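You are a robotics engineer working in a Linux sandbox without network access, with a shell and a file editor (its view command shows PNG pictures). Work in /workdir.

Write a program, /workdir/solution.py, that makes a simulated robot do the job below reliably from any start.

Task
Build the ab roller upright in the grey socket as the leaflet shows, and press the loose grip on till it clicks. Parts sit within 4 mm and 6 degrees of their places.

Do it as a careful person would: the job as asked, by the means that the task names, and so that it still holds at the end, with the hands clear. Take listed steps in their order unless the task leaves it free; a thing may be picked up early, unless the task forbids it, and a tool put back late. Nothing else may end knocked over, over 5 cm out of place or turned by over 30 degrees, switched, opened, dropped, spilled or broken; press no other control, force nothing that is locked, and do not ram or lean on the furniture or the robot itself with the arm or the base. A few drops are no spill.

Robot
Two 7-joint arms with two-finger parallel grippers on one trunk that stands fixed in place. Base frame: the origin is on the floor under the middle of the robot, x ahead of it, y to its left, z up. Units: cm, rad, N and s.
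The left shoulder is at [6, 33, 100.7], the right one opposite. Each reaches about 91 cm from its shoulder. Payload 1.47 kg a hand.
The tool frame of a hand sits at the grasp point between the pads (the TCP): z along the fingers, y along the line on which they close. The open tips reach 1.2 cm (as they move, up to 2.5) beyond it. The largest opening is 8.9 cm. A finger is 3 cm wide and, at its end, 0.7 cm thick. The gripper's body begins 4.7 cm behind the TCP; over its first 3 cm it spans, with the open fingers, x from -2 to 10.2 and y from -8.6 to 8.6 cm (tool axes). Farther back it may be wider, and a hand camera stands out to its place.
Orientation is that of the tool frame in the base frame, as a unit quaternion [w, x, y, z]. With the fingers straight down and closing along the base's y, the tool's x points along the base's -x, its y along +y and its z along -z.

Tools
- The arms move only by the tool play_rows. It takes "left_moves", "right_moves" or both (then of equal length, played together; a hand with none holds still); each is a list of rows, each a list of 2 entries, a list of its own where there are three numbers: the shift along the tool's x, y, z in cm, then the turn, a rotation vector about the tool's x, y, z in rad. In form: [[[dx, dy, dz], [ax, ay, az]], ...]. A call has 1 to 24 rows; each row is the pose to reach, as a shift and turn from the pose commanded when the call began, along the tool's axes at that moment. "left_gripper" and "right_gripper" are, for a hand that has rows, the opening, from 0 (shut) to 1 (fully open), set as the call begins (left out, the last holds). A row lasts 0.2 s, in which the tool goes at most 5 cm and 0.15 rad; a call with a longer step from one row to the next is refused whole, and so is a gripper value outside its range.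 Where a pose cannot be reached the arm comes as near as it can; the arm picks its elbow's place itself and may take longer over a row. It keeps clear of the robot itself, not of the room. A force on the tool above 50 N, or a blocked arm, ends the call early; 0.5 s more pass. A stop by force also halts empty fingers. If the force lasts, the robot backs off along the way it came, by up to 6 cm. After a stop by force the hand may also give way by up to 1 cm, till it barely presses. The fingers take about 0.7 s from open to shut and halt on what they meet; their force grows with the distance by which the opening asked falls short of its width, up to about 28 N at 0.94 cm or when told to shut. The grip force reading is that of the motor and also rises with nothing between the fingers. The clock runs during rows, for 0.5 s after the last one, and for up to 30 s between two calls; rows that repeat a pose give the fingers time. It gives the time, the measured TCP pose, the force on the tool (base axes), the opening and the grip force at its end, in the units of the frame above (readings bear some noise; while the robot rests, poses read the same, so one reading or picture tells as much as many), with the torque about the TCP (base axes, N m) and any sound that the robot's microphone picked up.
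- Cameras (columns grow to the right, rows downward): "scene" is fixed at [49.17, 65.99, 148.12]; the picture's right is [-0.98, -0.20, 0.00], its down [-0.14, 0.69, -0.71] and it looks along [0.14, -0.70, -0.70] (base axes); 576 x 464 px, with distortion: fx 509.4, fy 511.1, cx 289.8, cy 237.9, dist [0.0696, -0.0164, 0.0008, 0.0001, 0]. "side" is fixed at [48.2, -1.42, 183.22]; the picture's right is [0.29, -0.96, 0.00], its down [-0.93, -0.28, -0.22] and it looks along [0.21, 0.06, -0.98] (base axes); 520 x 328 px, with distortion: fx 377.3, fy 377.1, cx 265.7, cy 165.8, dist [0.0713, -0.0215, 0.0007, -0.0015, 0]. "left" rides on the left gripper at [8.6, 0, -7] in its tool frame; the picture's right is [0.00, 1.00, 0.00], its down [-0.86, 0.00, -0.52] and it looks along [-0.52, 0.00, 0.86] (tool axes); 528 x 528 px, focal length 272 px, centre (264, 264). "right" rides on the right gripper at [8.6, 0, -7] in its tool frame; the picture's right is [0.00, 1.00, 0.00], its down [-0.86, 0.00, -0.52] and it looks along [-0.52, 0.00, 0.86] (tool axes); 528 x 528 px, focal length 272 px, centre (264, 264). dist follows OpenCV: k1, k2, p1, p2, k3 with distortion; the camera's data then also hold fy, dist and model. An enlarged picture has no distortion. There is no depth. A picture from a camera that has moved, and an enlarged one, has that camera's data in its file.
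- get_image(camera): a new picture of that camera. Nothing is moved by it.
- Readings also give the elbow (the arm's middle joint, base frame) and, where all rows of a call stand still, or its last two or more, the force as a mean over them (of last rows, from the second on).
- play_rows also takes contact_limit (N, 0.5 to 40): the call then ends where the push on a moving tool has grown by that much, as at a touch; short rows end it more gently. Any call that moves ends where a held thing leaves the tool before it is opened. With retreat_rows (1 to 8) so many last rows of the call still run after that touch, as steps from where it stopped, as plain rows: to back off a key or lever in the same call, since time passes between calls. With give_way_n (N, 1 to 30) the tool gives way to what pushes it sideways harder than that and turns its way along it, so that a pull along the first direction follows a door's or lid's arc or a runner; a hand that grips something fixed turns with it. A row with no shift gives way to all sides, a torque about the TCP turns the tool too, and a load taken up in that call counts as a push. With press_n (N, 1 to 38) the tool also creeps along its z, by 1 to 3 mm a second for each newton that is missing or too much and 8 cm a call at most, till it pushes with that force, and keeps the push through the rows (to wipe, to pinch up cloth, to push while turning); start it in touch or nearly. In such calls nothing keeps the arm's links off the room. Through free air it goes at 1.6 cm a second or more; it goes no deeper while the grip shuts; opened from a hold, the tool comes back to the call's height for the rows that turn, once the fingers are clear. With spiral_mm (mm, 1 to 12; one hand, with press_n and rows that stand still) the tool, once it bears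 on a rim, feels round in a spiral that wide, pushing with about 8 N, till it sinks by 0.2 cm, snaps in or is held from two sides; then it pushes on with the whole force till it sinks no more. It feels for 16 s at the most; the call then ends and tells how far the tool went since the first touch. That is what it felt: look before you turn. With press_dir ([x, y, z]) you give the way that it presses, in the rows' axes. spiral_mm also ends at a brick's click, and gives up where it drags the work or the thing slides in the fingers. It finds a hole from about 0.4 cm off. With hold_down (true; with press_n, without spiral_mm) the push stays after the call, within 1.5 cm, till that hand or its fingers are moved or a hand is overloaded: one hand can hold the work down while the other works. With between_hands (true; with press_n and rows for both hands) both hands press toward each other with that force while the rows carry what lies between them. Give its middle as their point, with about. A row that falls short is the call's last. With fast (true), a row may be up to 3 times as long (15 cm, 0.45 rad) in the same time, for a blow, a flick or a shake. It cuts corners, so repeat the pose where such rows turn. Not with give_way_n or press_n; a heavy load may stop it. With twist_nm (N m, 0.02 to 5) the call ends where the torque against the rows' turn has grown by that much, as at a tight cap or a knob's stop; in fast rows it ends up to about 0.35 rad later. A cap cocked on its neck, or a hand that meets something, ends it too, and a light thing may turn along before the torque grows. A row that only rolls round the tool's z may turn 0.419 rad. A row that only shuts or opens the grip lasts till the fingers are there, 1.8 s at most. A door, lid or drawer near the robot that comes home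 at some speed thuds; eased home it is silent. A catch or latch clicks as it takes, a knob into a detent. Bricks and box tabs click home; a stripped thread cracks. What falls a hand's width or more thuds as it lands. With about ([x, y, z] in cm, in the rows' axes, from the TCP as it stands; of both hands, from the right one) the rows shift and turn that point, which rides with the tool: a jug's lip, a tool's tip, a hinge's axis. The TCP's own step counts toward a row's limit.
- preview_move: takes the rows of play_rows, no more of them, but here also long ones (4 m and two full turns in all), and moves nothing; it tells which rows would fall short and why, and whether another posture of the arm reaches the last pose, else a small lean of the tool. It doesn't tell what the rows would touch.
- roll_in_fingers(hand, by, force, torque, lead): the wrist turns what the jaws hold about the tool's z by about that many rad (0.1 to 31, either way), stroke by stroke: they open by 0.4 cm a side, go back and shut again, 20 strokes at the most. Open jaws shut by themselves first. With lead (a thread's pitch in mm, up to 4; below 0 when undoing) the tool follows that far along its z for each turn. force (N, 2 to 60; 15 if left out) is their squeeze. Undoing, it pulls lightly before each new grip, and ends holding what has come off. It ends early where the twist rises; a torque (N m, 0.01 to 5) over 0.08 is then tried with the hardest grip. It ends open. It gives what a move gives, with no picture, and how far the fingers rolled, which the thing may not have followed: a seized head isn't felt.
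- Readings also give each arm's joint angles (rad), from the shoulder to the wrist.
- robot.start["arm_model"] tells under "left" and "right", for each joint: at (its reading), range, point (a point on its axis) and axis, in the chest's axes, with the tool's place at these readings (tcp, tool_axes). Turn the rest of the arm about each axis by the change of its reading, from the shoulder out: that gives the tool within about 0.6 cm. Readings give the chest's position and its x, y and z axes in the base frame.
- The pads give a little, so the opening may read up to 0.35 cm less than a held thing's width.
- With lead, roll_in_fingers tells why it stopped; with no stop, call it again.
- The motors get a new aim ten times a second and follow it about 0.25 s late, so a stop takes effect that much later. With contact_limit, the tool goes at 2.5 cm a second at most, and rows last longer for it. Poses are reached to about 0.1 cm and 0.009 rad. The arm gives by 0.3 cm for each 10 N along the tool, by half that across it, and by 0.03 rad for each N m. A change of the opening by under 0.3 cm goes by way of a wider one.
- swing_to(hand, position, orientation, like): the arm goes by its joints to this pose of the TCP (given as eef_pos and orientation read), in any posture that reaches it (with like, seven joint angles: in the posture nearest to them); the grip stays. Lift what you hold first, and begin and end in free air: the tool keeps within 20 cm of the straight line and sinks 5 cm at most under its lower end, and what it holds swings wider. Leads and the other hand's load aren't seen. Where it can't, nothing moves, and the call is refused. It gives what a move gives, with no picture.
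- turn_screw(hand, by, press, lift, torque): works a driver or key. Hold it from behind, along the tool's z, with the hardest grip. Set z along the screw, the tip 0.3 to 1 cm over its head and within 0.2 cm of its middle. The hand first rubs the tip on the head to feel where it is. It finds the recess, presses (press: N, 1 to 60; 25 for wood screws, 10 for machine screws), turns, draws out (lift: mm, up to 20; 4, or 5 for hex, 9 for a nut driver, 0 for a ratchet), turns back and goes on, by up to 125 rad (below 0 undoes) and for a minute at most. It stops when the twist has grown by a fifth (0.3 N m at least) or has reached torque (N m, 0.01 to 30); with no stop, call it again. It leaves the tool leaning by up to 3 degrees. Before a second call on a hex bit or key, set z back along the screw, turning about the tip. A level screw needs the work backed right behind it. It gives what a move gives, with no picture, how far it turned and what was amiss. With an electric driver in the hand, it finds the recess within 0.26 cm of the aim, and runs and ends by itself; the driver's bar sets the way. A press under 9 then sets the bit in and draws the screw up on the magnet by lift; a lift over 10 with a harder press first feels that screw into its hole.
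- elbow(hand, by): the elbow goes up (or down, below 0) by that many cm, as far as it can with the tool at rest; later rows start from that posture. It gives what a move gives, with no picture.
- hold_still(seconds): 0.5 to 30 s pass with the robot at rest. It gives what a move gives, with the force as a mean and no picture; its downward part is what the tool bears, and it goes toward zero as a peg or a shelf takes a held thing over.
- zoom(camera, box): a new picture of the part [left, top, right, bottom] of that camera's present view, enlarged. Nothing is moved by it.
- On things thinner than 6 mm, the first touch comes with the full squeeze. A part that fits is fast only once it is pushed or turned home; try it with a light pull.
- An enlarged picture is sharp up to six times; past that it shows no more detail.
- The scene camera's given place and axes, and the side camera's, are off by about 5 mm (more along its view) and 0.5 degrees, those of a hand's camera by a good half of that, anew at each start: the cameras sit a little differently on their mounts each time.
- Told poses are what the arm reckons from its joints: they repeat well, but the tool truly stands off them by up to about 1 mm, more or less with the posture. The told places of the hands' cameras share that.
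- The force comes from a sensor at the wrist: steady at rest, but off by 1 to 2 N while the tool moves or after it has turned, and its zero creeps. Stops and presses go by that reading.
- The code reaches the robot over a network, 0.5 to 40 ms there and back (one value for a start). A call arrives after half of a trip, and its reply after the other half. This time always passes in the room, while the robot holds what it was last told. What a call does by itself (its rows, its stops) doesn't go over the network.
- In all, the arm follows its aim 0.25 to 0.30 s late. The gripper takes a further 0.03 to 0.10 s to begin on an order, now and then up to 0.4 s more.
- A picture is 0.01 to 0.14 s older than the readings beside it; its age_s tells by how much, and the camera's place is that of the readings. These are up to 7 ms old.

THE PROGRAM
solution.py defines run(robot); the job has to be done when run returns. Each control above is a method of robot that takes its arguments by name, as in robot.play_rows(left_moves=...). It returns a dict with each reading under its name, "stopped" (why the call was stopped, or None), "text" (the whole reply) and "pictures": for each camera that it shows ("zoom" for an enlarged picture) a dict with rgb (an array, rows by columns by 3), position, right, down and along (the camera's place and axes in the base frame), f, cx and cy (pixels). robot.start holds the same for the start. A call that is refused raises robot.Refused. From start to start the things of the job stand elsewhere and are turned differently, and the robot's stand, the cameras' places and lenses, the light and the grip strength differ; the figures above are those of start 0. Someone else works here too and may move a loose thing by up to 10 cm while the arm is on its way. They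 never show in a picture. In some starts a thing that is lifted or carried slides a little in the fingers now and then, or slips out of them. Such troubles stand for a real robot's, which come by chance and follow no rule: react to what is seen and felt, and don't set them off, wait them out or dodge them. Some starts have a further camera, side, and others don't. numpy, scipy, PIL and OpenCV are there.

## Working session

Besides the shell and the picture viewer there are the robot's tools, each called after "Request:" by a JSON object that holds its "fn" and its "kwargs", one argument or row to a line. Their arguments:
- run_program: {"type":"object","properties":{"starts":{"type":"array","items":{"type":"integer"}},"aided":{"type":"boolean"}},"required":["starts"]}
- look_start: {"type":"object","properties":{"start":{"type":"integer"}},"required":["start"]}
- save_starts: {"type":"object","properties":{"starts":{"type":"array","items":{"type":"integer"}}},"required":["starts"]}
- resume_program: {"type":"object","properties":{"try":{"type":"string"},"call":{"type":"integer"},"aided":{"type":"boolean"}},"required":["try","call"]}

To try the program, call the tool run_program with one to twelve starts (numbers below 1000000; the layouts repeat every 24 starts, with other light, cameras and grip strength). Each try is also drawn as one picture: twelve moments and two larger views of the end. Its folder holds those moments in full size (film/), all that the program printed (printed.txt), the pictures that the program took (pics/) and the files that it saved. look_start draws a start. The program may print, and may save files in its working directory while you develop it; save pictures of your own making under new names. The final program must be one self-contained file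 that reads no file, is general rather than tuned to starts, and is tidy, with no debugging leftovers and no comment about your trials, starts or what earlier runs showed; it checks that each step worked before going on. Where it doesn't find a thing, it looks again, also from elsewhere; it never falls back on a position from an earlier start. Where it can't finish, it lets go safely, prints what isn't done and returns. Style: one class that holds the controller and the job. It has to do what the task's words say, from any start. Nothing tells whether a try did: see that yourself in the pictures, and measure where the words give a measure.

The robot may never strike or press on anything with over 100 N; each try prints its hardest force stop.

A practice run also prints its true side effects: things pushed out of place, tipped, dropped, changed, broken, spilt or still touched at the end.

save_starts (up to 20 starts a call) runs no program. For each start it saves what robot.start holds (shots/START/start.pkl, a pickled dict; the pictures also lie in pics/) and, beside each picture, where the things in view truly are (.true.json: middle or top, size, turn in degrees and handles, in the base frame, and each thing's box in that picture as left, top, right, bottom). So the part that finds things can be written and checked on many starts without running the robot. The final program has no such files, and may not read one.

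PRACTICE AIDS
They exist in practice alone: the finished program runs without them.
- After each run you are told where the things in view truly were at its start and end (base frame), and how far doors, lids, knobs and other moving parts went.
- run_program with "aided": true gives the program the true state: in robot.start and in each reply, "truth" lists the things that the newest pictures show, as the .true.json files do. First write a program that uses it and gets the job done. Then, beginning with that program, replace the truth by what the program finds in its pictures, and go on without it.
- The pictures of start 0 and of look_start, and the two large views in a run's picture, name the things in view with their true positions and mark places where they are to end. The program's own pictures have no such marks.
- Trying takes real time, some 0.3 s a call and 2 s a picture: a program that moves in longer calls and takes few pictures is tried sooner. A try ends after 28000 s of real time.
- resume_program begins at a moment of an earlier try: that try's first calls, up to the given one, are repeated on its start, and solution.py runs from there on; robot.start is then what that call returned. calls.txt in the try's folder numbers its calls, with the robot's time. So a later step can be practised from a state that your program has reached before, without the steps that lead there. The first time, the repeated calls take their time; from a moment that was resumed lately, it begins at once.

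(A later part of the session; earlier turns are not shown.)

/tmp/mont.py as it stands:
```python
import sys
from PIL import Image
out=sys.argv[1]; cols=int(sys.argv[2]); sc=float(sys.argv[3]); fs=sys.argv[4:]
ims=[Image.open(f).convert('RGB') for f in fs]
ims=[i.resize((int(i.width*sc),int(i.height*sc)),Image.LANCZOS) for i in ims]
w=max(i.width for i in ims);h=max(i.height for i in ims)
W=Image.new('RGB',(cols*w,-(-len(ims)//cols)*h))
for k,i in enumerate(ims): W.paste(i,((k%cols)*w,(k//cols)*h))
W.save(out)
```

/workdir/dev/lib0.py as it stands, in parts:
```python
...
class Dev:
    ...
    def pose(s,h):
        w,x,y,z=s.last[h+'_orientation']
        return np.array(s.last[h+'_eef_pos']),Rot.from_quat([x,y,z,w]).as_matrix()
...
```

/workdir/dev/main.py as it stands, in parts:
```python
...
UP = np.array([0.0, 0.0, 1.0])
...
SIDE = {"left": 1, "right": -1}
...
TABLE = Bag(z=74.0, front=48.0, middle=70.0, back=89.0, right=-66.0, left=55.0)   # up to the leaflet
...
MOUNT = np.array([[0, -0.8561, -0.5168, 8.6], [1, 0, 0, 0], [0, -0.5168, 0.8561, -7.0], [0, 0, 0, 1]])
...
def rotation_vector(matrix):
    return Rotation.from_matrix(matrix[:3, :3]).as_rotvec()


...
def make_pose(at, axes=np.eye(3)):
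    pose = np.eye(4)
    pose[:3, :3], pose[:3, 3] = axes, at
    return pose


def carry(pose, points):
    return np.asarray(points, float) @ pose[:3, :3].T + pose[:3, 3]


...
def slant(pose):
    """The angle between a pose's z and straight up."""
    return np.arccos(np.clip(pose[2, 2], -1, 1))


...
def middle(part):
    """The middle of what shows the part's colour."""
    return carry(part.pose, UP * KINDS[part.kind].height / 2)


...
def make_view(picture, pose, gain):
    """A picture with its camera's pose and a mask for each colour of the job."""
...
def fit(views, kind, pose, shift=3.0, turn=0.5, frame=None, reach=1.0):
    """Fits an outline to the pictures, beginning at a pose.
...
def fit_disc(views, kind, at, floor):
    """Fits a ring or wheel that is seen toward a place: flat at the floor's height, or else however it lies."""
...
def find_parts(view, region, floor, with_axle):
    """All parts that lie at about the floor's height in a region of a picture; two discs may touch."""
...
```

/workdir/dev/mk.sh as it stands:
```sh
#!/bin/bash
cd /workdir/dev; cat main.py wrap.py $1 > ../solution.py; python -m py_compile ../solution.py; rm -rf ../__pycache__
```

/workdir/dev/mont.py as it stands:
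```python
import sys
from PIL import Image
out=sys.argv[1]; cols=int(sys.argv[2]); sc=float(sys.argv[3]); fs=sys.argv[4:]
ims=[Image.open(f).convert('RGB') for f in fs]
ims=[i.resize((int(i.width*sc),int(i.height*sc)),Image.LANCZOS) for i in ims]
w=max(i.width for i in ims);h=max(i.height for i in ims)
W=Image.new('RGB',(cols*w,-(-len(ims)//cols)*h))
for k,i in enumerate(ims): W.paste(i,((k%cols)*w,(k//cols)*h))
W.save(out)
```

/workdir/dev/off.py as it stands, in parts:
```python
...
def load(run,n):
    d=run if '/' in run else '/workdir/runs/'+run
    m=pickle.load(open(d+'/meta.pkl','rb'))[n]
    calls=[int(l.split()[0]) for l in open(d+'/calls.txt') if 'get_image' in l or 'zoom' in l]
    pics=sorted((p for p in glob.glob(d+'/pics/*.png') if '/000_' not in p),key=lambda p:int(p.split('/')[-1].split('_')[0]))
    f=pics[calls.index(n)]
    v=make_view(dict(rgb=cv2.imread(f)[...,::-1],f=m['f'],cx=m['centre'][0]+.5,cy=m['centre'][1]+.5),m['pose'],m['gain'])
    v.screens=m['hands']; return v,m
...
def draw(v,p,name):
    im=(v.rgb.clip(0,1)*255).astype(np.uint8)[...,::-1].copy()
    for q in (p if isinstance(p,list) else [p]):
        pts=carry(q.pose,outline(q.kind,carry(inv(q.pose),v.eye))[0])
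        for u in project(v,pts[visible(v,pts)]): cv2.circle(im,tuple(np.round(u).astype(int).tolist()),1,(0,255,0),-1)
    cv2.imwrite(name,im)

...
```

```bash
cd /workdir; cat dev/wrap.py; cat runs/035_start1203/pics/007_right.json
```

```text
# ======================= development wrapper =======================
import pickle, sys, time
np.set_printoptions(precision=2, suppress=True, linewidth=220)
class Spy:
    def __init__(s, robot):
        s.r = robot; s.start = robot.start; s.Refused = robot.Refused; s.n = 0; s.truth = robot.start.get('truth') or []
    def hold(s, l):
        h = B.held
        if not h or not l.get('truth'): return ''
        w, x, y, z = l[h.hand + '_orientation']
        T = make_pose(l[h.hand + '_eef_pos'], Rotation.from_quat([x, y, z, w]).as_matrix())
        t = min((t for t in l['truth'] if t['name'].endswith(h.kind)), key=lambda t: norm(T[:3, 3] - t['centre']), default=None)
        return f"IN {carry(inv(T), t['centre']).round(1)} tilt {t['tilt']}" if t else ''
    def __getattr__(s, name):
        def call(**kw):
            s.n += 1
            f = sys._getframe(1); names = []
            while f and len(names) < 4:
                if f.f_code.co_name not in ('run', 'move', 'go_straight', '<listcomp>', '<genexpr>', '<module>', 'w') and not f.f_code.co_name.startswith(('_', 'run_')): names.append(f.f_code.co_name)
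                f = f.f_back
            l = getattr(s.r, name)(**kw)
            if l.get('truth'): s.truth = l['truth']
            h = kw.get('hand') or ('left' if 'left_moves' in kw else 'right')
            if 't' in l:
                w = norm(np.array(l[OTHER[h] + '_eef_pos']) - B.readings[OTHER[h] + '_eef_pos'])
                if w > 0.3: print(f'!! idle {OTHER[h]} moved {w:.1f}')
                extra = {k: v for k, v in l.items() if k not in ('t', 'stopped', 'text', 'pictures', 'truth') and not k.startswith(('left_', 'right_', 'chest')) and 'joints allow' not in k and not k.startswith('stopped')}
                print(f'#{s.n}', l['t'], '<'.join(n for n in names[:3] if n not in ('advance', 'persist')), h[0], l[h + '_eef_pos'], 'F', l[h + '_ft_force'], 'J', np.round(l[h + '_joint angles'], 1).tolist(), 'w', l[h + '_grip_width'], l[h + '_gripper_force'], s.hold(l), ('STOP ' + l['stopped'][8:90].replace('the force on the tool changed by as much as was asked', 'touch')[:60]) if l['stopped'] else '', ('EXTRA ' + str(extra)) if extra else '')
            return l
        return call
_fit = fit
def _desc(p):
    if p.kind == 'fingers': return f'{inv(p.pose)[:3,3]} sup {p.support:.2f}'
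    c = carry(p.pose, UP * (AXLE_LENGTH if p.kind == 'axle' else KINDS[p.kind].height) / 2)
    t = min((t for t in SPY.truth if t['name'].endswith(p.kind)), key=lambda t: norm(c - t['centre']), default=None)
    return f'{c} z {p.pose[:3,2]*57.3} yaw {np.degrees(azimuth(p.pose[:3,0])):.0f} sup {p.support:.2f}' + (f" err {c-t['centre']} tilt {t['tilt']} yaw {t['yaw']}" if t else '')
def fit(views, kind, pose, *a, **k):
    p = _fit(views, kind, pose, *a, **k)
    who = sys._getframe(1).f_code.co_name.replace('best_fit', 'see_held')
    if who not in ('find_parts', 'fit_red', '<listcomp>') and (who != 'fit_disc' or len(views) > 1):
        print('   fit', who, kind, 'pic', getattr(views[-1], 'n', '-'), _desc(p))
        v = views[-1]
        if hasattr(v, 'n'):
            im = (v.rgb.clip(0, 1) * 255).astype(np.uint8)[..., ::-1].copy()
            pts = carry(p.pose, outline(kind, carry(inv(p.pose), v.eye))[0])
            for u in project(v, pts[visible(v, pts)]): cv2.circle(im, tuple(np.round(u).astype(int).tolist()), 1, (0, 255, 0), -1)
            cv2.putText(im, f'{v.n} {who} {p.support:.2f}', (4, 16), 0, .6, (0, 255, 255), 2)
            cv2.imwrite(f'f{v.n:03d}.jpg', im)
    return p
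class Dbg(RollerBuilder):
    def look(s, hand, *a, **k):
        v = super().look(hand, *a, **k); v.n = SPY.n
        META[v.n] = dict(pose=v.pose, f=v.f, centre=v.centre, hands=v.screens, gain=s.cameras[hand].gain, hand=hand, truth=SPY.truth, stack=list(s.stack), fixtures=dict(s.fixtures), loose=list(s.loose), sockets=dict(s.sockets),
                         held=s.held and Bag(**vars(s.held)), readings={k: v for k, v in s.readings.items() if k not in ('pictures', 'text', 'truth')})
        return v
    def survey(s):
        v = super().survey()
        print('   survey', '; '.join(f'{p.kind} {middle(p)} {p.support:.2f}' for p in s.loose))
        return v
    def advance(s):
        print('=====', STEPS[len(s.stack)], len(s.stack)); return super().advance()
    def measure(s, p):
        try: p = super().measure(p)
        except RuntimeError as e: print('!! measure', e); raise
        print('   measured', p.kind, _desc(p)); return p
    def plan_grasp(s, part, built_in):
        try: p = super().plan_grasp(part, built_in)
        except RuntimeError as e: print('!! plan', middle(part).round(1), e); raise
        print('   plan' if p.seat is not None else '!! makeshift', p.hand, f'cost {p.cost:.1f} lean {np.arctan2(p.grasp[2, 0], -p.grasp[2, 2]):.2f} out {p.out} at {middle(part).round(1)}'); return p
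    def sits_right(s, p):
        off = inv(s.seat(s.bringer)) @ p.pose; r = super().sits_right(p)
        print('   sits' if r else '!! sits not', p.kind, off[:3, 3], f'slant {np.degrees(slant(off)):.1f} spin {np.degrees(azimuth(off[:3, 0])):.1f} sup {p.support:.2f}',
              [int(wrap(t['yaw'] + 90, 72)) for t in sorted(SPY.truth, key=lambda t: t['centre'][2]) if 'wheel' in t['name'] and t['centre'][2] > 80])
        return r
META = {}
def run(robot):
    global SPY, B
    SPY = Spy(robot); B = Dbg(SPY)
    try: B.run()
    finally:
        pickle.dump(META, open('meta.pkl', 'wb'))
        print('cpu', round(time.process_time(), 1)); print(' ' * 2500, 'end')
{"position": [62.51, -32.7, 113.87], "right": [0.101, -0.9949, 0.0], "down": [-0.9882, -0.1004, -0.1153], "along": [0.1147, 0.0117, -0.9934], "f": 272.1, "cx": 264.0, "cy": 264.0, "age_s": 0.025}
```

```bash
cd /workdir; P=runs/035_start1203/pics; python dev/mont.py /tmp/m.png 4 0.65 $P/007_right.png $P/284_right.png $P/287_zoom.png $P/293_right.png $P/296_zoom.png $P/441_right.png $P/457_zoom.png $P/471_zoom.png $P/545_zoom.png $P/779_zoom.png $P/805_zoom.png $P/811_zoom.png
```

```text
(no output)
```

View /tmp/m.png

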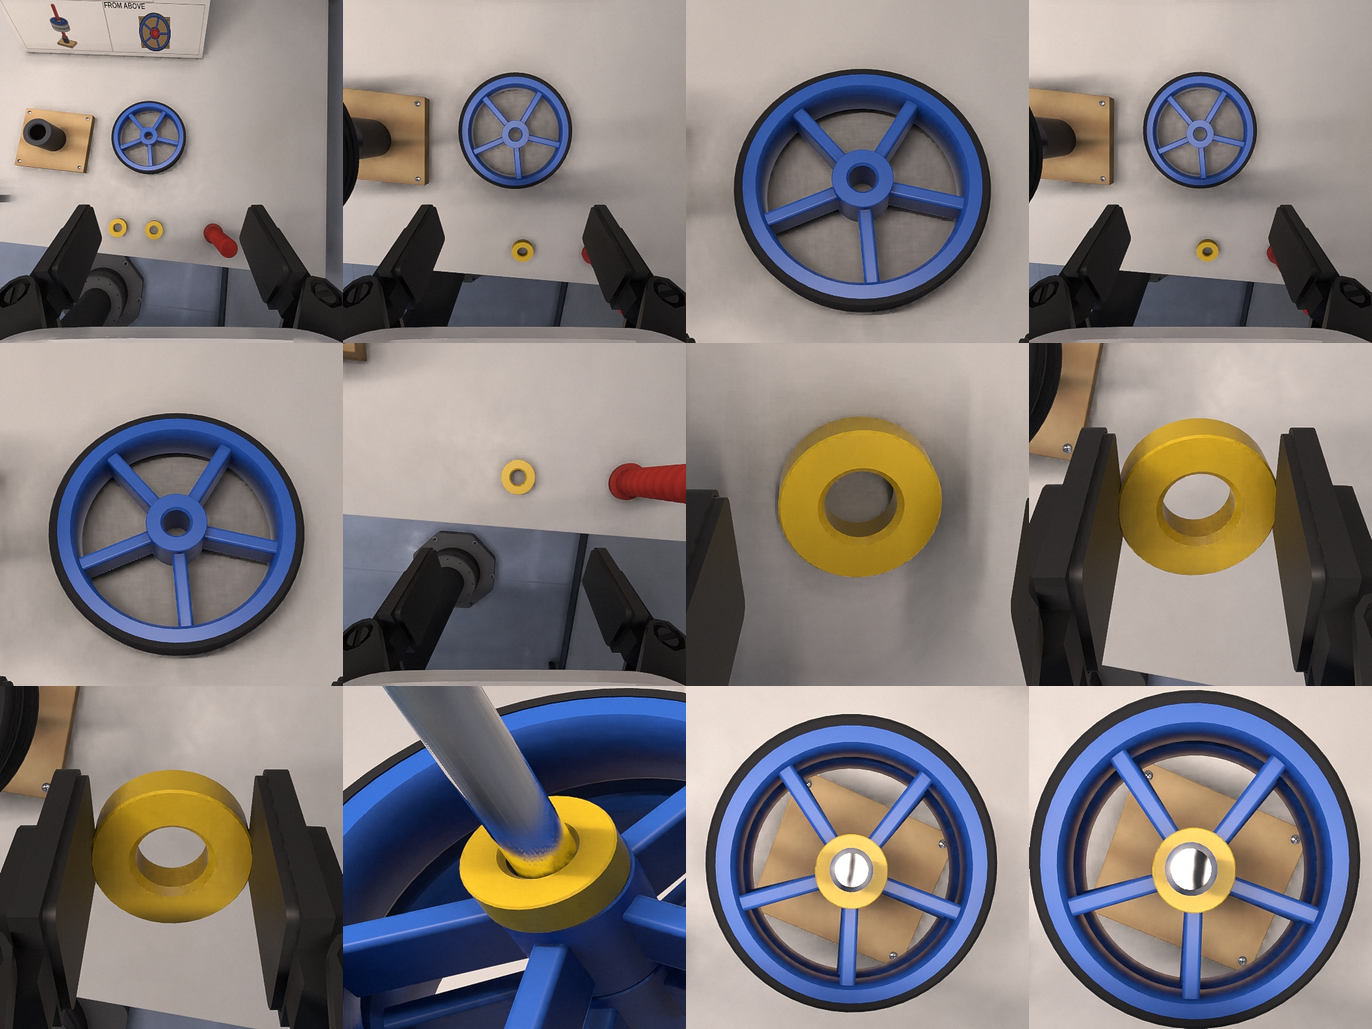

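```bash
cd /workdir; export PYTHONPATH=dev:$PYTHONPATH; cat > dev/calchk.py <<'E'
from off import *
import json
def cal(f,out=None):
    j=json.load(open(f[:-3]+'json')); pic=dict(rgb=cv2.imread(f)[...,::-1],**j)
    pixels = pic["rgb"][100:300:4, ::4].reshape(-1, 3).astype(float)
    light = pixels.min(1)
    low, high = np.percentile(light, (45, 85))
    table = np.median(pixels[(light >= low) & (light <= high)], axis=0)
    gain = table.mean() / table
    v=make_view(pic, MOUNT, gain)
    fg = fit([v], "fingers", np.eye(4), 0.3, 0.003, MOUNT, 0.9)
    m=inv(fg.pose)@MOUNT
    if out: draw(v,fg,out)
    return j['f'],gain,(m-MOUNT)[:3,3],np.degrees(rotation_vector(fg.pose)),fg.support
if __name__=='__main__':
    for d in sorted(glob.glob('runs/'+sys.argv[1]+'*')):
        for h in SIDE:
            f=sorted(glob.glob(d+f'/pics/0*_{h}.png'))[1]
            print(d,h,*cal(f,f'/tmp/cal_{d[-4:]}_{h}.png'))
E
python -B dev/calchk.py 035
```

```text
runs/035_start1200 left 272.1 [0.96 1.01 1.03] [ 0.02 -0.22 -0.37] [-0.01  0.02 -0.01] 0.9166666666666666
runs/035_start1200 right 272.1 [0.96 1.   1.04] [-0.3   0.01  0.27] [-0.01 -0.    0.01] 0.9666666666666667
runs/035_start1201 left 272.1 [0.99 1.   1.01] [-0.14 -0.18 -0.16] [ 0.08  0.01 -0.09] 0.9333333333333333
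runs/035_start1201 right 272.1 [0.99 1.   1.01] [-0.07 -0.11  0.02] [ 0.04  0.   -0.05] 0.9833333333333333
runs/035_start1202 left 272.1 [0.97 0.99 1.05] [-0.46  0.24  0.49] [ 0.12 -0.01 -0.08] 0.925
runs/035_start1202 right 272.1 [1.   1.   1.01] [ 0.25  0.03 -0.22] [ 0. -0.  0.] 0.9333333333333333
runs/035_start1203 left 272.1 [0.98 1.   1.02] [-0.03  0.18 -0.23] [ 0.05  0.01 -0.03] 0.9333333333333333
runs/035_start1203 right 272.1 [0.95 1.01 1.04] [-0.32  0.05  0.44] [-0.04 -0.01  0.04] 0.9166666666666666
runs/035_start1204 left 272.1 [0.99 1.   1.02] [-0.12 -0.26 -0.09] [-0.03  0.    0.  ] 0.9333333333333333
runs/035_start1204 right 272.1 [0.97 1.   1.03] [-0.11 -0.04  0.11] [ 0.05 -0.   -0.05] 0.9833333333333333
runs/035_start1205 left 272.1 [0.99 1.01 1.  ] [-0.32  0.21  0.51] [ 0.05 -0.02 -0.02] 0.925
runs/035_start1205 right 272.1 [0.93 0.98 1.11] [-0.32  0.05  0.59] [-0.07 -0.03  0.07] 0.9166666666666666
runs/035_start1206 left 272.1 [0.99 1.   1.02] [ 0.09  0.16 -0.72] [ 0.09  0.03 -0.07] 0.9416666666666667
runs/035_start1206 right 272.1 [0.97 1.   1.03] [ 0.15 -0.13  0.17] [-0.02 -0.01  0.01] 0.9333333333333333
runs/035_start1207 left 272.1 [1.   0.99 1.  ] [0.02 0.06 0.01] [ 0.07 -0.   -0.06] 0.9333333333333333
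runs/035_start1207 right 272.1 [0.99 1.   1.01] [ 0.6   0.06 -0.55] [-0.06  0.    0.05] 0.975
runs/035_start1208 left 272.1 [0.95 0.99 1.07] [ 0.02 -0.25 -0.04] [ 0.04  0.01 -0.07] 0.9333333333333333
runs/035_start1208 right 272.1 [0.93 0.99 1.09] [-0.02 -0.38  0.52] [ 0.03 -0.03 -0.07] 0.9166666666666666
runs/035_start1209 left 272.1 [1.01 0.99 1.  ] [-0.11  0.03 -0.32] [-0.02  0.02  0.03] 0.9333333333333333
runs/035_start1209 right 272.1 [0.99 0.99 1.02] [ 0.19 -0.14 -0.51] [-0.01  0.02 -0.01] 0.9416666666666667
runs/035_start1210 left 272.1 [1.01 1.01 0.98] [0.07 0.03 0.12] [-0.01 -0.01  0.02] 0.925
runs/035_start1210 right 272.1 [1.01 0.98 1.01] [ 0.1  -0.21 -0.91] [-0.05  0.05  0.01] 0.95
runs/035_start1211 left 272.1 [0.95 0.99 1.07] [-0.21  0.08  0.09] [-0.05  0.    0.07] 0.9333333333333333
runs/035_start1211 right 272.1 [0.95 0.99 1.06] [ 0.29  0.19 -0.42] [ 0.06  0.02 -0.04] 0.9833333333333333
```

```bash
cd /workdir; export PYTHONPATH=dev:$PYTHONPATH; cat > dev/raw.py <<'E'
"""views of a run without meta"""
from off import *
import json
def pic(f):
    j=json.load(open(f[:-3]+'json')); return dict(rgb=cv2.imread(f)[...,::-1],**j)
def told(p):
    R=np.c_[p['right'],p['down'],p['along']]; u,_,vt=np.linalg.svd(R)
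    return make_pose(p['position'],u@vt)
def cal(p):
    pixels = p["rgb"][100:300:4, ::4].reshape(-1, 3).astype(float)
    light = pixels.min(1)
    low, high = np.percentile(light, (45, 85))
    table = np.median(pixels[(light >= low) & (light <= high)], axis=0)
    gain = table.mean() / table
    fg = fit([make_view(p, MOUNT, gain)], "fingers", np.eye(4), 0.3, 0.003, MOUNT, 0.9)
    return inv(fg.pose)@MOUNT,gain
def view(run,n,hand):
    d='/workdir/runs/'+run
    m,g=cal(pic(sorted(glob.glob(d+f'/pics/0*_{hand}.png'))[1]))
    p=pic(glob.glob(d+f'/pics/{n:03d}_*.png')[0]); T=told(p)@inv(MOUNT)
    v=make_view(p,T@m,g); v.tool=T; return v
E
cat > /tmp/a.py <<'E'
from raw import *
R='035_start1203'
a,b=view(R,284,'right'),view(R,287,'right')
for vs in ([a],[b],[a,b]):
    p=[q for q in find_parts(a,np.ones((528,528),bool),TABLE.z,False) if q.kind=='wheel'][0]
    q=fit_disc(vs,'wheel',middle(p),TABLE.z); print(middle(q),q.support,slant(q.pose))
    q=fit(vs,'wheel',p.pose,3,0.001,reach=1); print(' free',middle(q),q.support,slant(q.pose))
v=view(R,471,'right')
E
python -B /tmp/a.py
```

```text
[ 73.8  -26.68  75.5 ] 0.9534883720930233 1.0950072449966577e-07
 free [ 73.79 -26.68  75.63] 1.0 6.642224986835459e-06
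[ 73.84 -26.98  75.5 ] 0.9565217391304348 9.224288189734643e-07
 free [ 73.83 -26.98  75.52] 0.9754601226993865 6.204198630471752e-05
[ 73.81 -26.61  75.67] 0.41975308641975306 0.09480072575685076
 free [ 73.79 -26.69  75.6 ] 0.2331288343558282 5.820927439705726e-05
```

View /tmp/cal_1203_right.png

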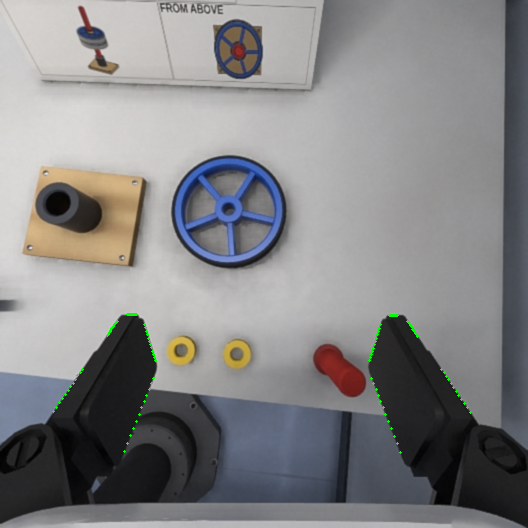

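```bash
cd /workdir; export PYTHONPATH=dev:$PYTHONPATH; for n in 284_right 287_zoom 293_right 296_zoom 471_zoom 036_right 037_zoom; do cat runs/035_start1203/pics/$n.json; echo; done; cat > /tmp/a.py <<'E'
from raw import *
R='035_start1203'
for n in (284,287,291,293,296,343,347,351,353,356,403,406,411):
    a=view(R,n,'right')
    q=fit([a],'wheel',make_pose((73.8,-26.8,74)),(3,3,.001),0.0001,reach=1); print(n,a.eye,a.pose[:3,2],middle(q),q.support)
for n in (471,545,678,750,754,756):
    v=view(R,n,'right')
    T=v.tool
    g=make_pose(carry(T,(0,0,1.5))-0.9*UP)
    q=fit([v],'ring',g,1,0.003,reach=1.2); q=fit([v],'ring',q.pose,1,0.003,reach=.6); print(n,carry(inv(T),middle(q)),q.support)
for n in (36,37):
    v=view(R,n,'right')
    q=fit([v],'socket',make_pose((71,-6,75.5)),(2,2,.1),0.001); print(n,q.pose[:3,3],q.support)
for n in (19,20):
    v=view(R,n,'left')
    q=fit([v],'socket',make_pose((71,-6,75.5)),(2,2,.1),0.001); print(n,q.pose[:3,3],q.support)
E
python -B /tmp/a.py
```

```text
{"position": [73.84, -26.45, 102.48], "right": [0.0965, -0.9953, 0.0021], "down": [-0.9749, -0.0941, 0.2018], "along": [-0.2006, -0.0215, -0.9795], "f": 272.1, "cx": 264.0, "cy": 264.0, "age_s": 0.02}
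{"position": [64.04, -27.53, 98.67], "right": [0.0901, -0.996, 0.0026], "down": [-0.9755, -0.0889, -0.2012], "along": [0.2007, 0.0157, -0.9795], "f": 570.2, "cx": 266.1, "cy": 406.5, "age_s": 0.034}
{"position": [73.82, -26.7, 102.46], "right": [0.0967, -0.9953, 0.001], "down": [-0.9747, -0.0945, 0.2027], "along": [-0.2016, -0.0205, -0.9792], "f": 272.1, "cx": 264.0, "cy": 264.0, "age_s": 0.024}
{"position": [64.25, -27.67, 98.49], "right": [0.0878, -0.9961, -0.0005], "down": [-0.9772, -0.086, -0.1943], "along": [0.1935, 0.0174, -0.981], "f": 561.3, "cx": 268.1, "cy": 408.4, "age_s": 0.031}
{"position": [71.35, -22.71, 118.65], "right": [0.1715, -0.9852, -0.0027], "down": [-0.9834, -0.1711, -0.0611], "along": [0.0597, 0.0131, -0.9981], "f": 780.9, "cx": 264.0, "cy": 43.0, "age_s": 0.038}
{"position": [70.01, -3.01, 97.51], "right": [0.4242, -0.9056, 0.0021], "down": [-0.8952, -0.419, 0.1523], "along": [-0.1369, -0.0665, -0.9884], "f": 272.1, "cx": 264.0, "cy": 264.0, "age_s": 0.043}
{"position": [69.99, -3.01, 97.48], "right": [0.4242, -0.9056, 0.0021], "down": [-0.8952, -0.419, 0.1525], "along": [-0.1372, -0.0666, -0.9883], "f": 1072.3, "cx": 74.9, "cy": 429.5, "age_s": 0.026}
284 [ 73.69 -26.52 101.96] [-0.2  -0.02 -0.98] [ 73.8  -26.68  75.5 ] 0.9534883720930233
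287 [ 64.11 -27.58  98.13] [ 0.2   0.02 -0.98] [ 73.84 -26.98  75.5 ] 0.9565217391304348
291 [ 56.49 -18.62 111.11] [-0.05 -0.01 -1.  ] [ 73.75 -26.63  75.5 ] 0.9631901840490797
293 [ 73.67 -26.77 101.94] [-0.2  -0.02 -0.98] [ 73.79 -26.7   75.5 ] 0.9593023255813954
296 [ 64.31 -27.72  97.95] [ 0.19  0.02 -0.98] [ 73.86 -27.01  75.5 ] 0.9567901234567902
343 [ 73.81 -26.41 101.83] [-0.2  -0.02 -0.98] [ 73.82 -26.69  75.5 ] 0.9302325581395349
347 [ 64.18 -27.56  97.97] [ 0.2   0.02 -0.98] [ 73.81 -26.97  75.5 ] 0.9627329192546584
351 [ 56.45 -18.57 111.16] [-0.04 -0.01 -1.  ] [ 73.66 -26.66  75.5 ] 0.950920245398773
353 [ 73.72 -26.63 101.73] [-0.21 -0.02 -0.98] [ 73.8  -26.68  75.5 ] 0.9476744186046512
356 [ 64.33 -27.53  97.99] [ 0.19  0.02 -0.98] [ 73.8  -26.99  75.5 ] 0.9503105590062112
403 [ 73.64 -26.29 101.92] [-0.2  -0.02 -0.98] [ 73.81 -26.71  75.5 ] 0.9418604651162791
406 [ 64.08 -27.6   98.02] [ 0.2   0.02 -0.98] [ 73.82 -26.98  75.5 ] 0.9565217391304348
411 [ 80.36 -30.45  91.43] [-0.03 -0.07 -1.  ] [ 73.73 -26.73  75.5 ] 0.7883211678832117
471 [-0.96 -0.07  2.76] 0.6285714285714286
545 [-1.18 -0.07  2.68] 0.5346534653465347
678 [-1.29 -0.07  2.35] 0.5612244897959183
750 [-1.48 -0.06  2.35] 0.7040816326530612
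754 [-1.51 -0.    2.31] 0.9494949494949495
756 [-1.57  0.    2.38] 0.9191919191919192
36 [71.08 -6.08 75.54] 0.9727272727272728
37 [71.09 -6.15 75.48] 0.9727272727272728
19 [70.95 -5.93 75.61] 1.0
20 [70.97 -5.96 75.54] 0.9363636363636364
```

```bash
cd /workdir; export PYTHONPATH=dev:$PYTHONPATH; cat > /tmp/a.py <<'E'
from raw import *
R='035_start1203'
for n in (471,545,750,754):
    v=view(R,n,'right')
    T=v.tool
    g=make_pose(carry(T,(0,0,1.5))-0.9*UP)
    q=fit([v],'ring',g,1,0.003,reach=1.2); q=fit([v],'ring',q.pose,1,0.003,reach=.6); print(n,carry(inv(T),middle(q)),q.support, v.f, v.centre)
    draw(v,q,f'/tmp/r{n}.png')
    cv2.imwrite(f'/tmp/k{n}.png',v.masks['yellow'].astype(np.uint8)*255)
E
python -B /tmp/a.py; python dev/mont.py /tmp/m.png 3 0.9 /tmp/r471.png /tmp/r750.png /tmp/r754.png /tmp/k471.png /tmp/k750.png /tmp/k754.png; grep -n -B6 zoom runs/035_start1203/calls.txt | sed -n '/ 3[7-9][0-9]\.[0-9] s/p' | head -40
```

```text
471 [-0.96 -0.07  2.76] 0.6285714285714286 780.9 [263.5  42.5]
545 [-1.18 -0.07  2.68] 0.5346534653465347 768.4 [267.7  41.9]
750 [-1.48 -0.06  2.35] 0.7040816326530612 780.9 [263.5   2.4]
754 [-1.51 -0.    2.31] 0.9494949494949495 855.3 [269.8  -9.9]
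```

View /tmp/m.png

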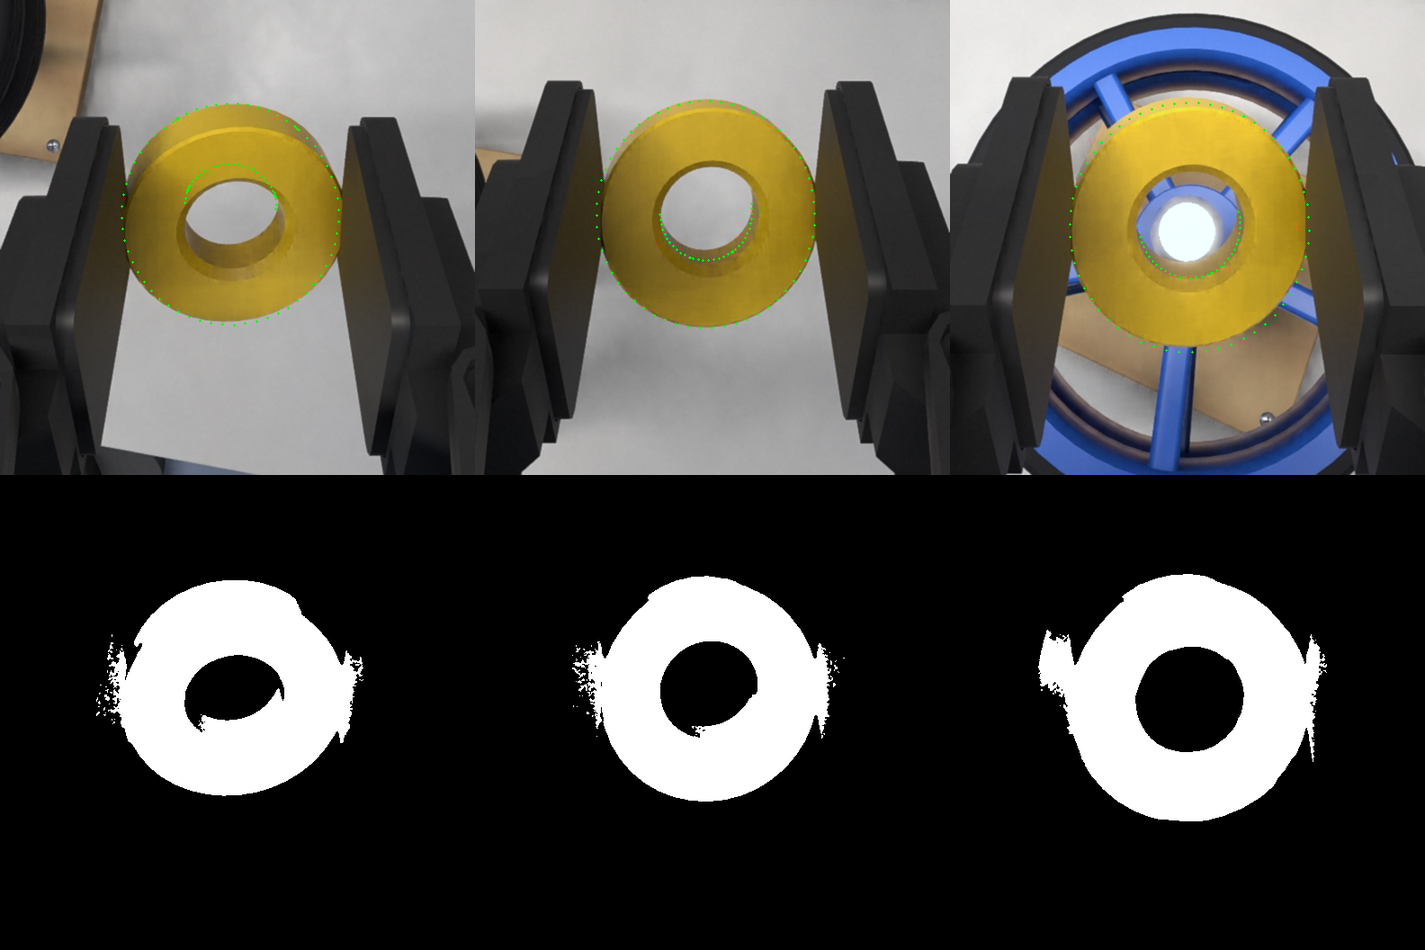

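```bash
cd /workdir; dev/mk.sh; cat dev/f.sh; cat dev/sum.py
```

```text
f () 
{ 
    awk -v a=$2 -v b=$3 '/^#/{n=substr($1,2)+0} n>=a&&n<=b' runs/$1/printed.txt | sed 's/ F \[[^]]*\] / /; s/EXTRA {.stops so far.*//; s/travel</t</; s/raise_by_socket/raise/' | cut -c1-${4:-190}
}
import sys,re,glob,numpy as np
for d in sorted(sum((glob.glob(f'/workdir/runs/{a}*') for a in sys.argv[1:]),[]),key=lambda p:(p.split('_')[0],int(re.sub(r'\D','',p.split('_')[1])))):
    out=[];cur=None;last=None
    for l in open(d+'/printed.txt'):
        if l.startswith('====='): cur=l.split()[1];last=None
        m=re.search(r'IN \[(.*?)\] tilt (\d+)',l)
        if m:
            v=np.array(m[1].split(),float)
            if last is not None and .35<np.abs(v-last).max()<2.3 and 'set_fingers' not in l and 'left the' not in l: out.append(f'{l.split()[0]} {cur} slid {(v-last).round(1)} tilt {m[2]} in {l.split()[2]}')
            last=v
        elif l.startswith('#') and 'set_fingers' in l: last=None
        if 'left the' in l and l.startswith('#'): out.append(f"{l.split()[0]} {cur} SLIP at {l[l.index('['):l.index(']')+1]}")
        elif 'STOP' in l and ' lower' not in l and ' press' not in l: out.append(f"{l.split()[0]} {cur} {l.split()[2].split('<')[0]} {l[l.index('STOP'):][:52].strip()}")
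        m=re.search(r"'heard': '(.*?)'",l)
        if m and 'left the' not in l and not (m[1]=='snap' and cur=='grip'): out.append(f'{l.split()[0]} {cur} heard {m[1]}')
        if l.startswith(('!!','Runtime','Not done','Done','Trouble')) and not (out and 'SLIP' in out[-1] and 'not in the fingers' in l) or 'Error' in l: out.append(l.strip()[:110].replace(': the roller stands in its socket, and the grip has clicked.',''))
    o=[]
    for x in out:
        if 'not in the fingers' in x and o and ('FAULT' in o[-1] or 'heard' in o[-1]): continue
        if 'heard thud' in x: continue
        key=re.sub(r'#\d+|row \d+','',x)
        if sum(re.sub(r'#\d+|row \d+','',y)==key for y in o)<2: o.append(x)
    print(d.split('/')[-1],'|',' | '.join(x.replace('Trouble: the ','T:').replace(' hand): touch; the',')') for x in o[:20]))
    J=np.array([eval(m) for m in re.findall(r' J (\[.*?\])',open(d+'/printed.txt').read())])
    if len(J): print('      max|j3,j5,j7|',np.abs(J[:,[2,4,6]]).max(0),'unwinds',open(d+'/printed.txt').read().count('<unwind'), re.findall(r'sits wheel.*spin (\S+) sup \S+ (\[.*\])',open(d+'/printed.txt').read()))
```

Request:
{"fn": "run_program", "kwargs": {
  "starts": [1203,1200],
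  "aided": true
}}

```text
start 1203: the program ran to its end; ended at 1274 s after 909 calls; force stops 0; side effects: none; picture: runs/036_start1203/film.png
truly, at the start (base frame, cm): roller axle middle [56.2, 15.1, 77.5], turned 6.0 degrees; spacer ring middle [53.8, -22.3, 74.5], turned -73.0 degrees; roller wheel middle [73.1, 20.7, 75.5], turned -127.0 degrees; roller wheel middle [73.7, -26.6, 75.5], turned -25.0 degrees; spacer ring middle [54.2, -30.0, 74.5], turned -34.0 degrees; roller grip middle [54.7, -42.6, 79.2], turned -63.0 degrees; axle rest middle [56.0, 17.1, 75.7], turned -84.0 degrees
truly, at the end (base frame, cm): roller axle middle [58.0, -11.9, 78.3], turned -76.0 degrees; spacer ring middle [70.8, -6.1, 81.3], turned -98.0 degrees; roller wheel middle [73.1, 20.7, 75.5], turned -127.0 degrees; roller wheel middle [73.7, -26.6, 75.5], turned -25.0 degrees; spacer ring middle [69.9, -44.8, 74.5], turned 157.0 degrees; roller grip middle [54.7, -42.6, 79.2], turned -63.0 degrees; axle rest middle [55.9, 17.1, 75.7], turned -84.0 degrees
                                                                                                                                                                                                                                                                                                                                                                                                                                                                                                                                                                                                                                                                                                                                                                                                                                                                                                                                                                                                                                                                                                                                                                                                                                                                                                                                             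                                                                                                                                                                                                                                                                                                                                                                                                                                                                                                                                                                                                                                                                                                                                                                                                                                                                                                                                                                                                                                                                                                                                                                                                                                                   end

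start 1200: the program ran to its end; ended at 485 s after 331 calls; force stops 0; side effects: none; picture: runs/036_start1200/film.png
truly, at the start (base frame, cm): roller axle middle [55.4, 19.6, 77.5], turned 2.0 degrees; spacer ring middle [56.7, -18.0, 74.5], turned -51.0 degrees; roller wheel middle [73.7, 14.3, 75.5], turned -157.0 degrees; roller wheel middle [75.7, -24.6, 75.5], turned -41.0 degrees; spacer ring middle [54.3, -25.4, 74.5], turned -73.0 degrees; roller grip middle [54.2, -41.6, 79.2], turned -93.0 degrees; axle rest middle [55.4, 21.6, 75.7], turned -88.0 degrees
truly, at the end (base frame, cm): roller axle middle [71.0, -6.0, 88.5], turned -26.0 degrees; spacer ring middle [71.0, -6.0, 86.5], turned -46.0 degrees; roller wheel middle [71.0, -6.0, 91.5], turned -164.0 degrees; roller wheel middle [71.0, -6.0, 88.5], turned -17.0 degrees; spacer ring middle [71.0, -6.0, 93.5], turned -59.0 degrees; roller grip middle [71.0, -6.0, 99.3], turned -59.0 degrees; axle rest middle [55.4, 21.6, 75.7], turned -88.0 degrees
                                                                                                                                                                                                                                                                                                                                                                                                                                                                                                                                                                                                                                                                                                                                                                                                                                                                                                                                                                                                                                                                                                                                                                                                                                                                                                                                                                              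                                                                                                                                                                                                                                                                                                                                                                                                                                                                                                                                                                                                                                                                                                                                                                                                                                                                                                                                                                                                                                                                                                                                                                                                                  end
```

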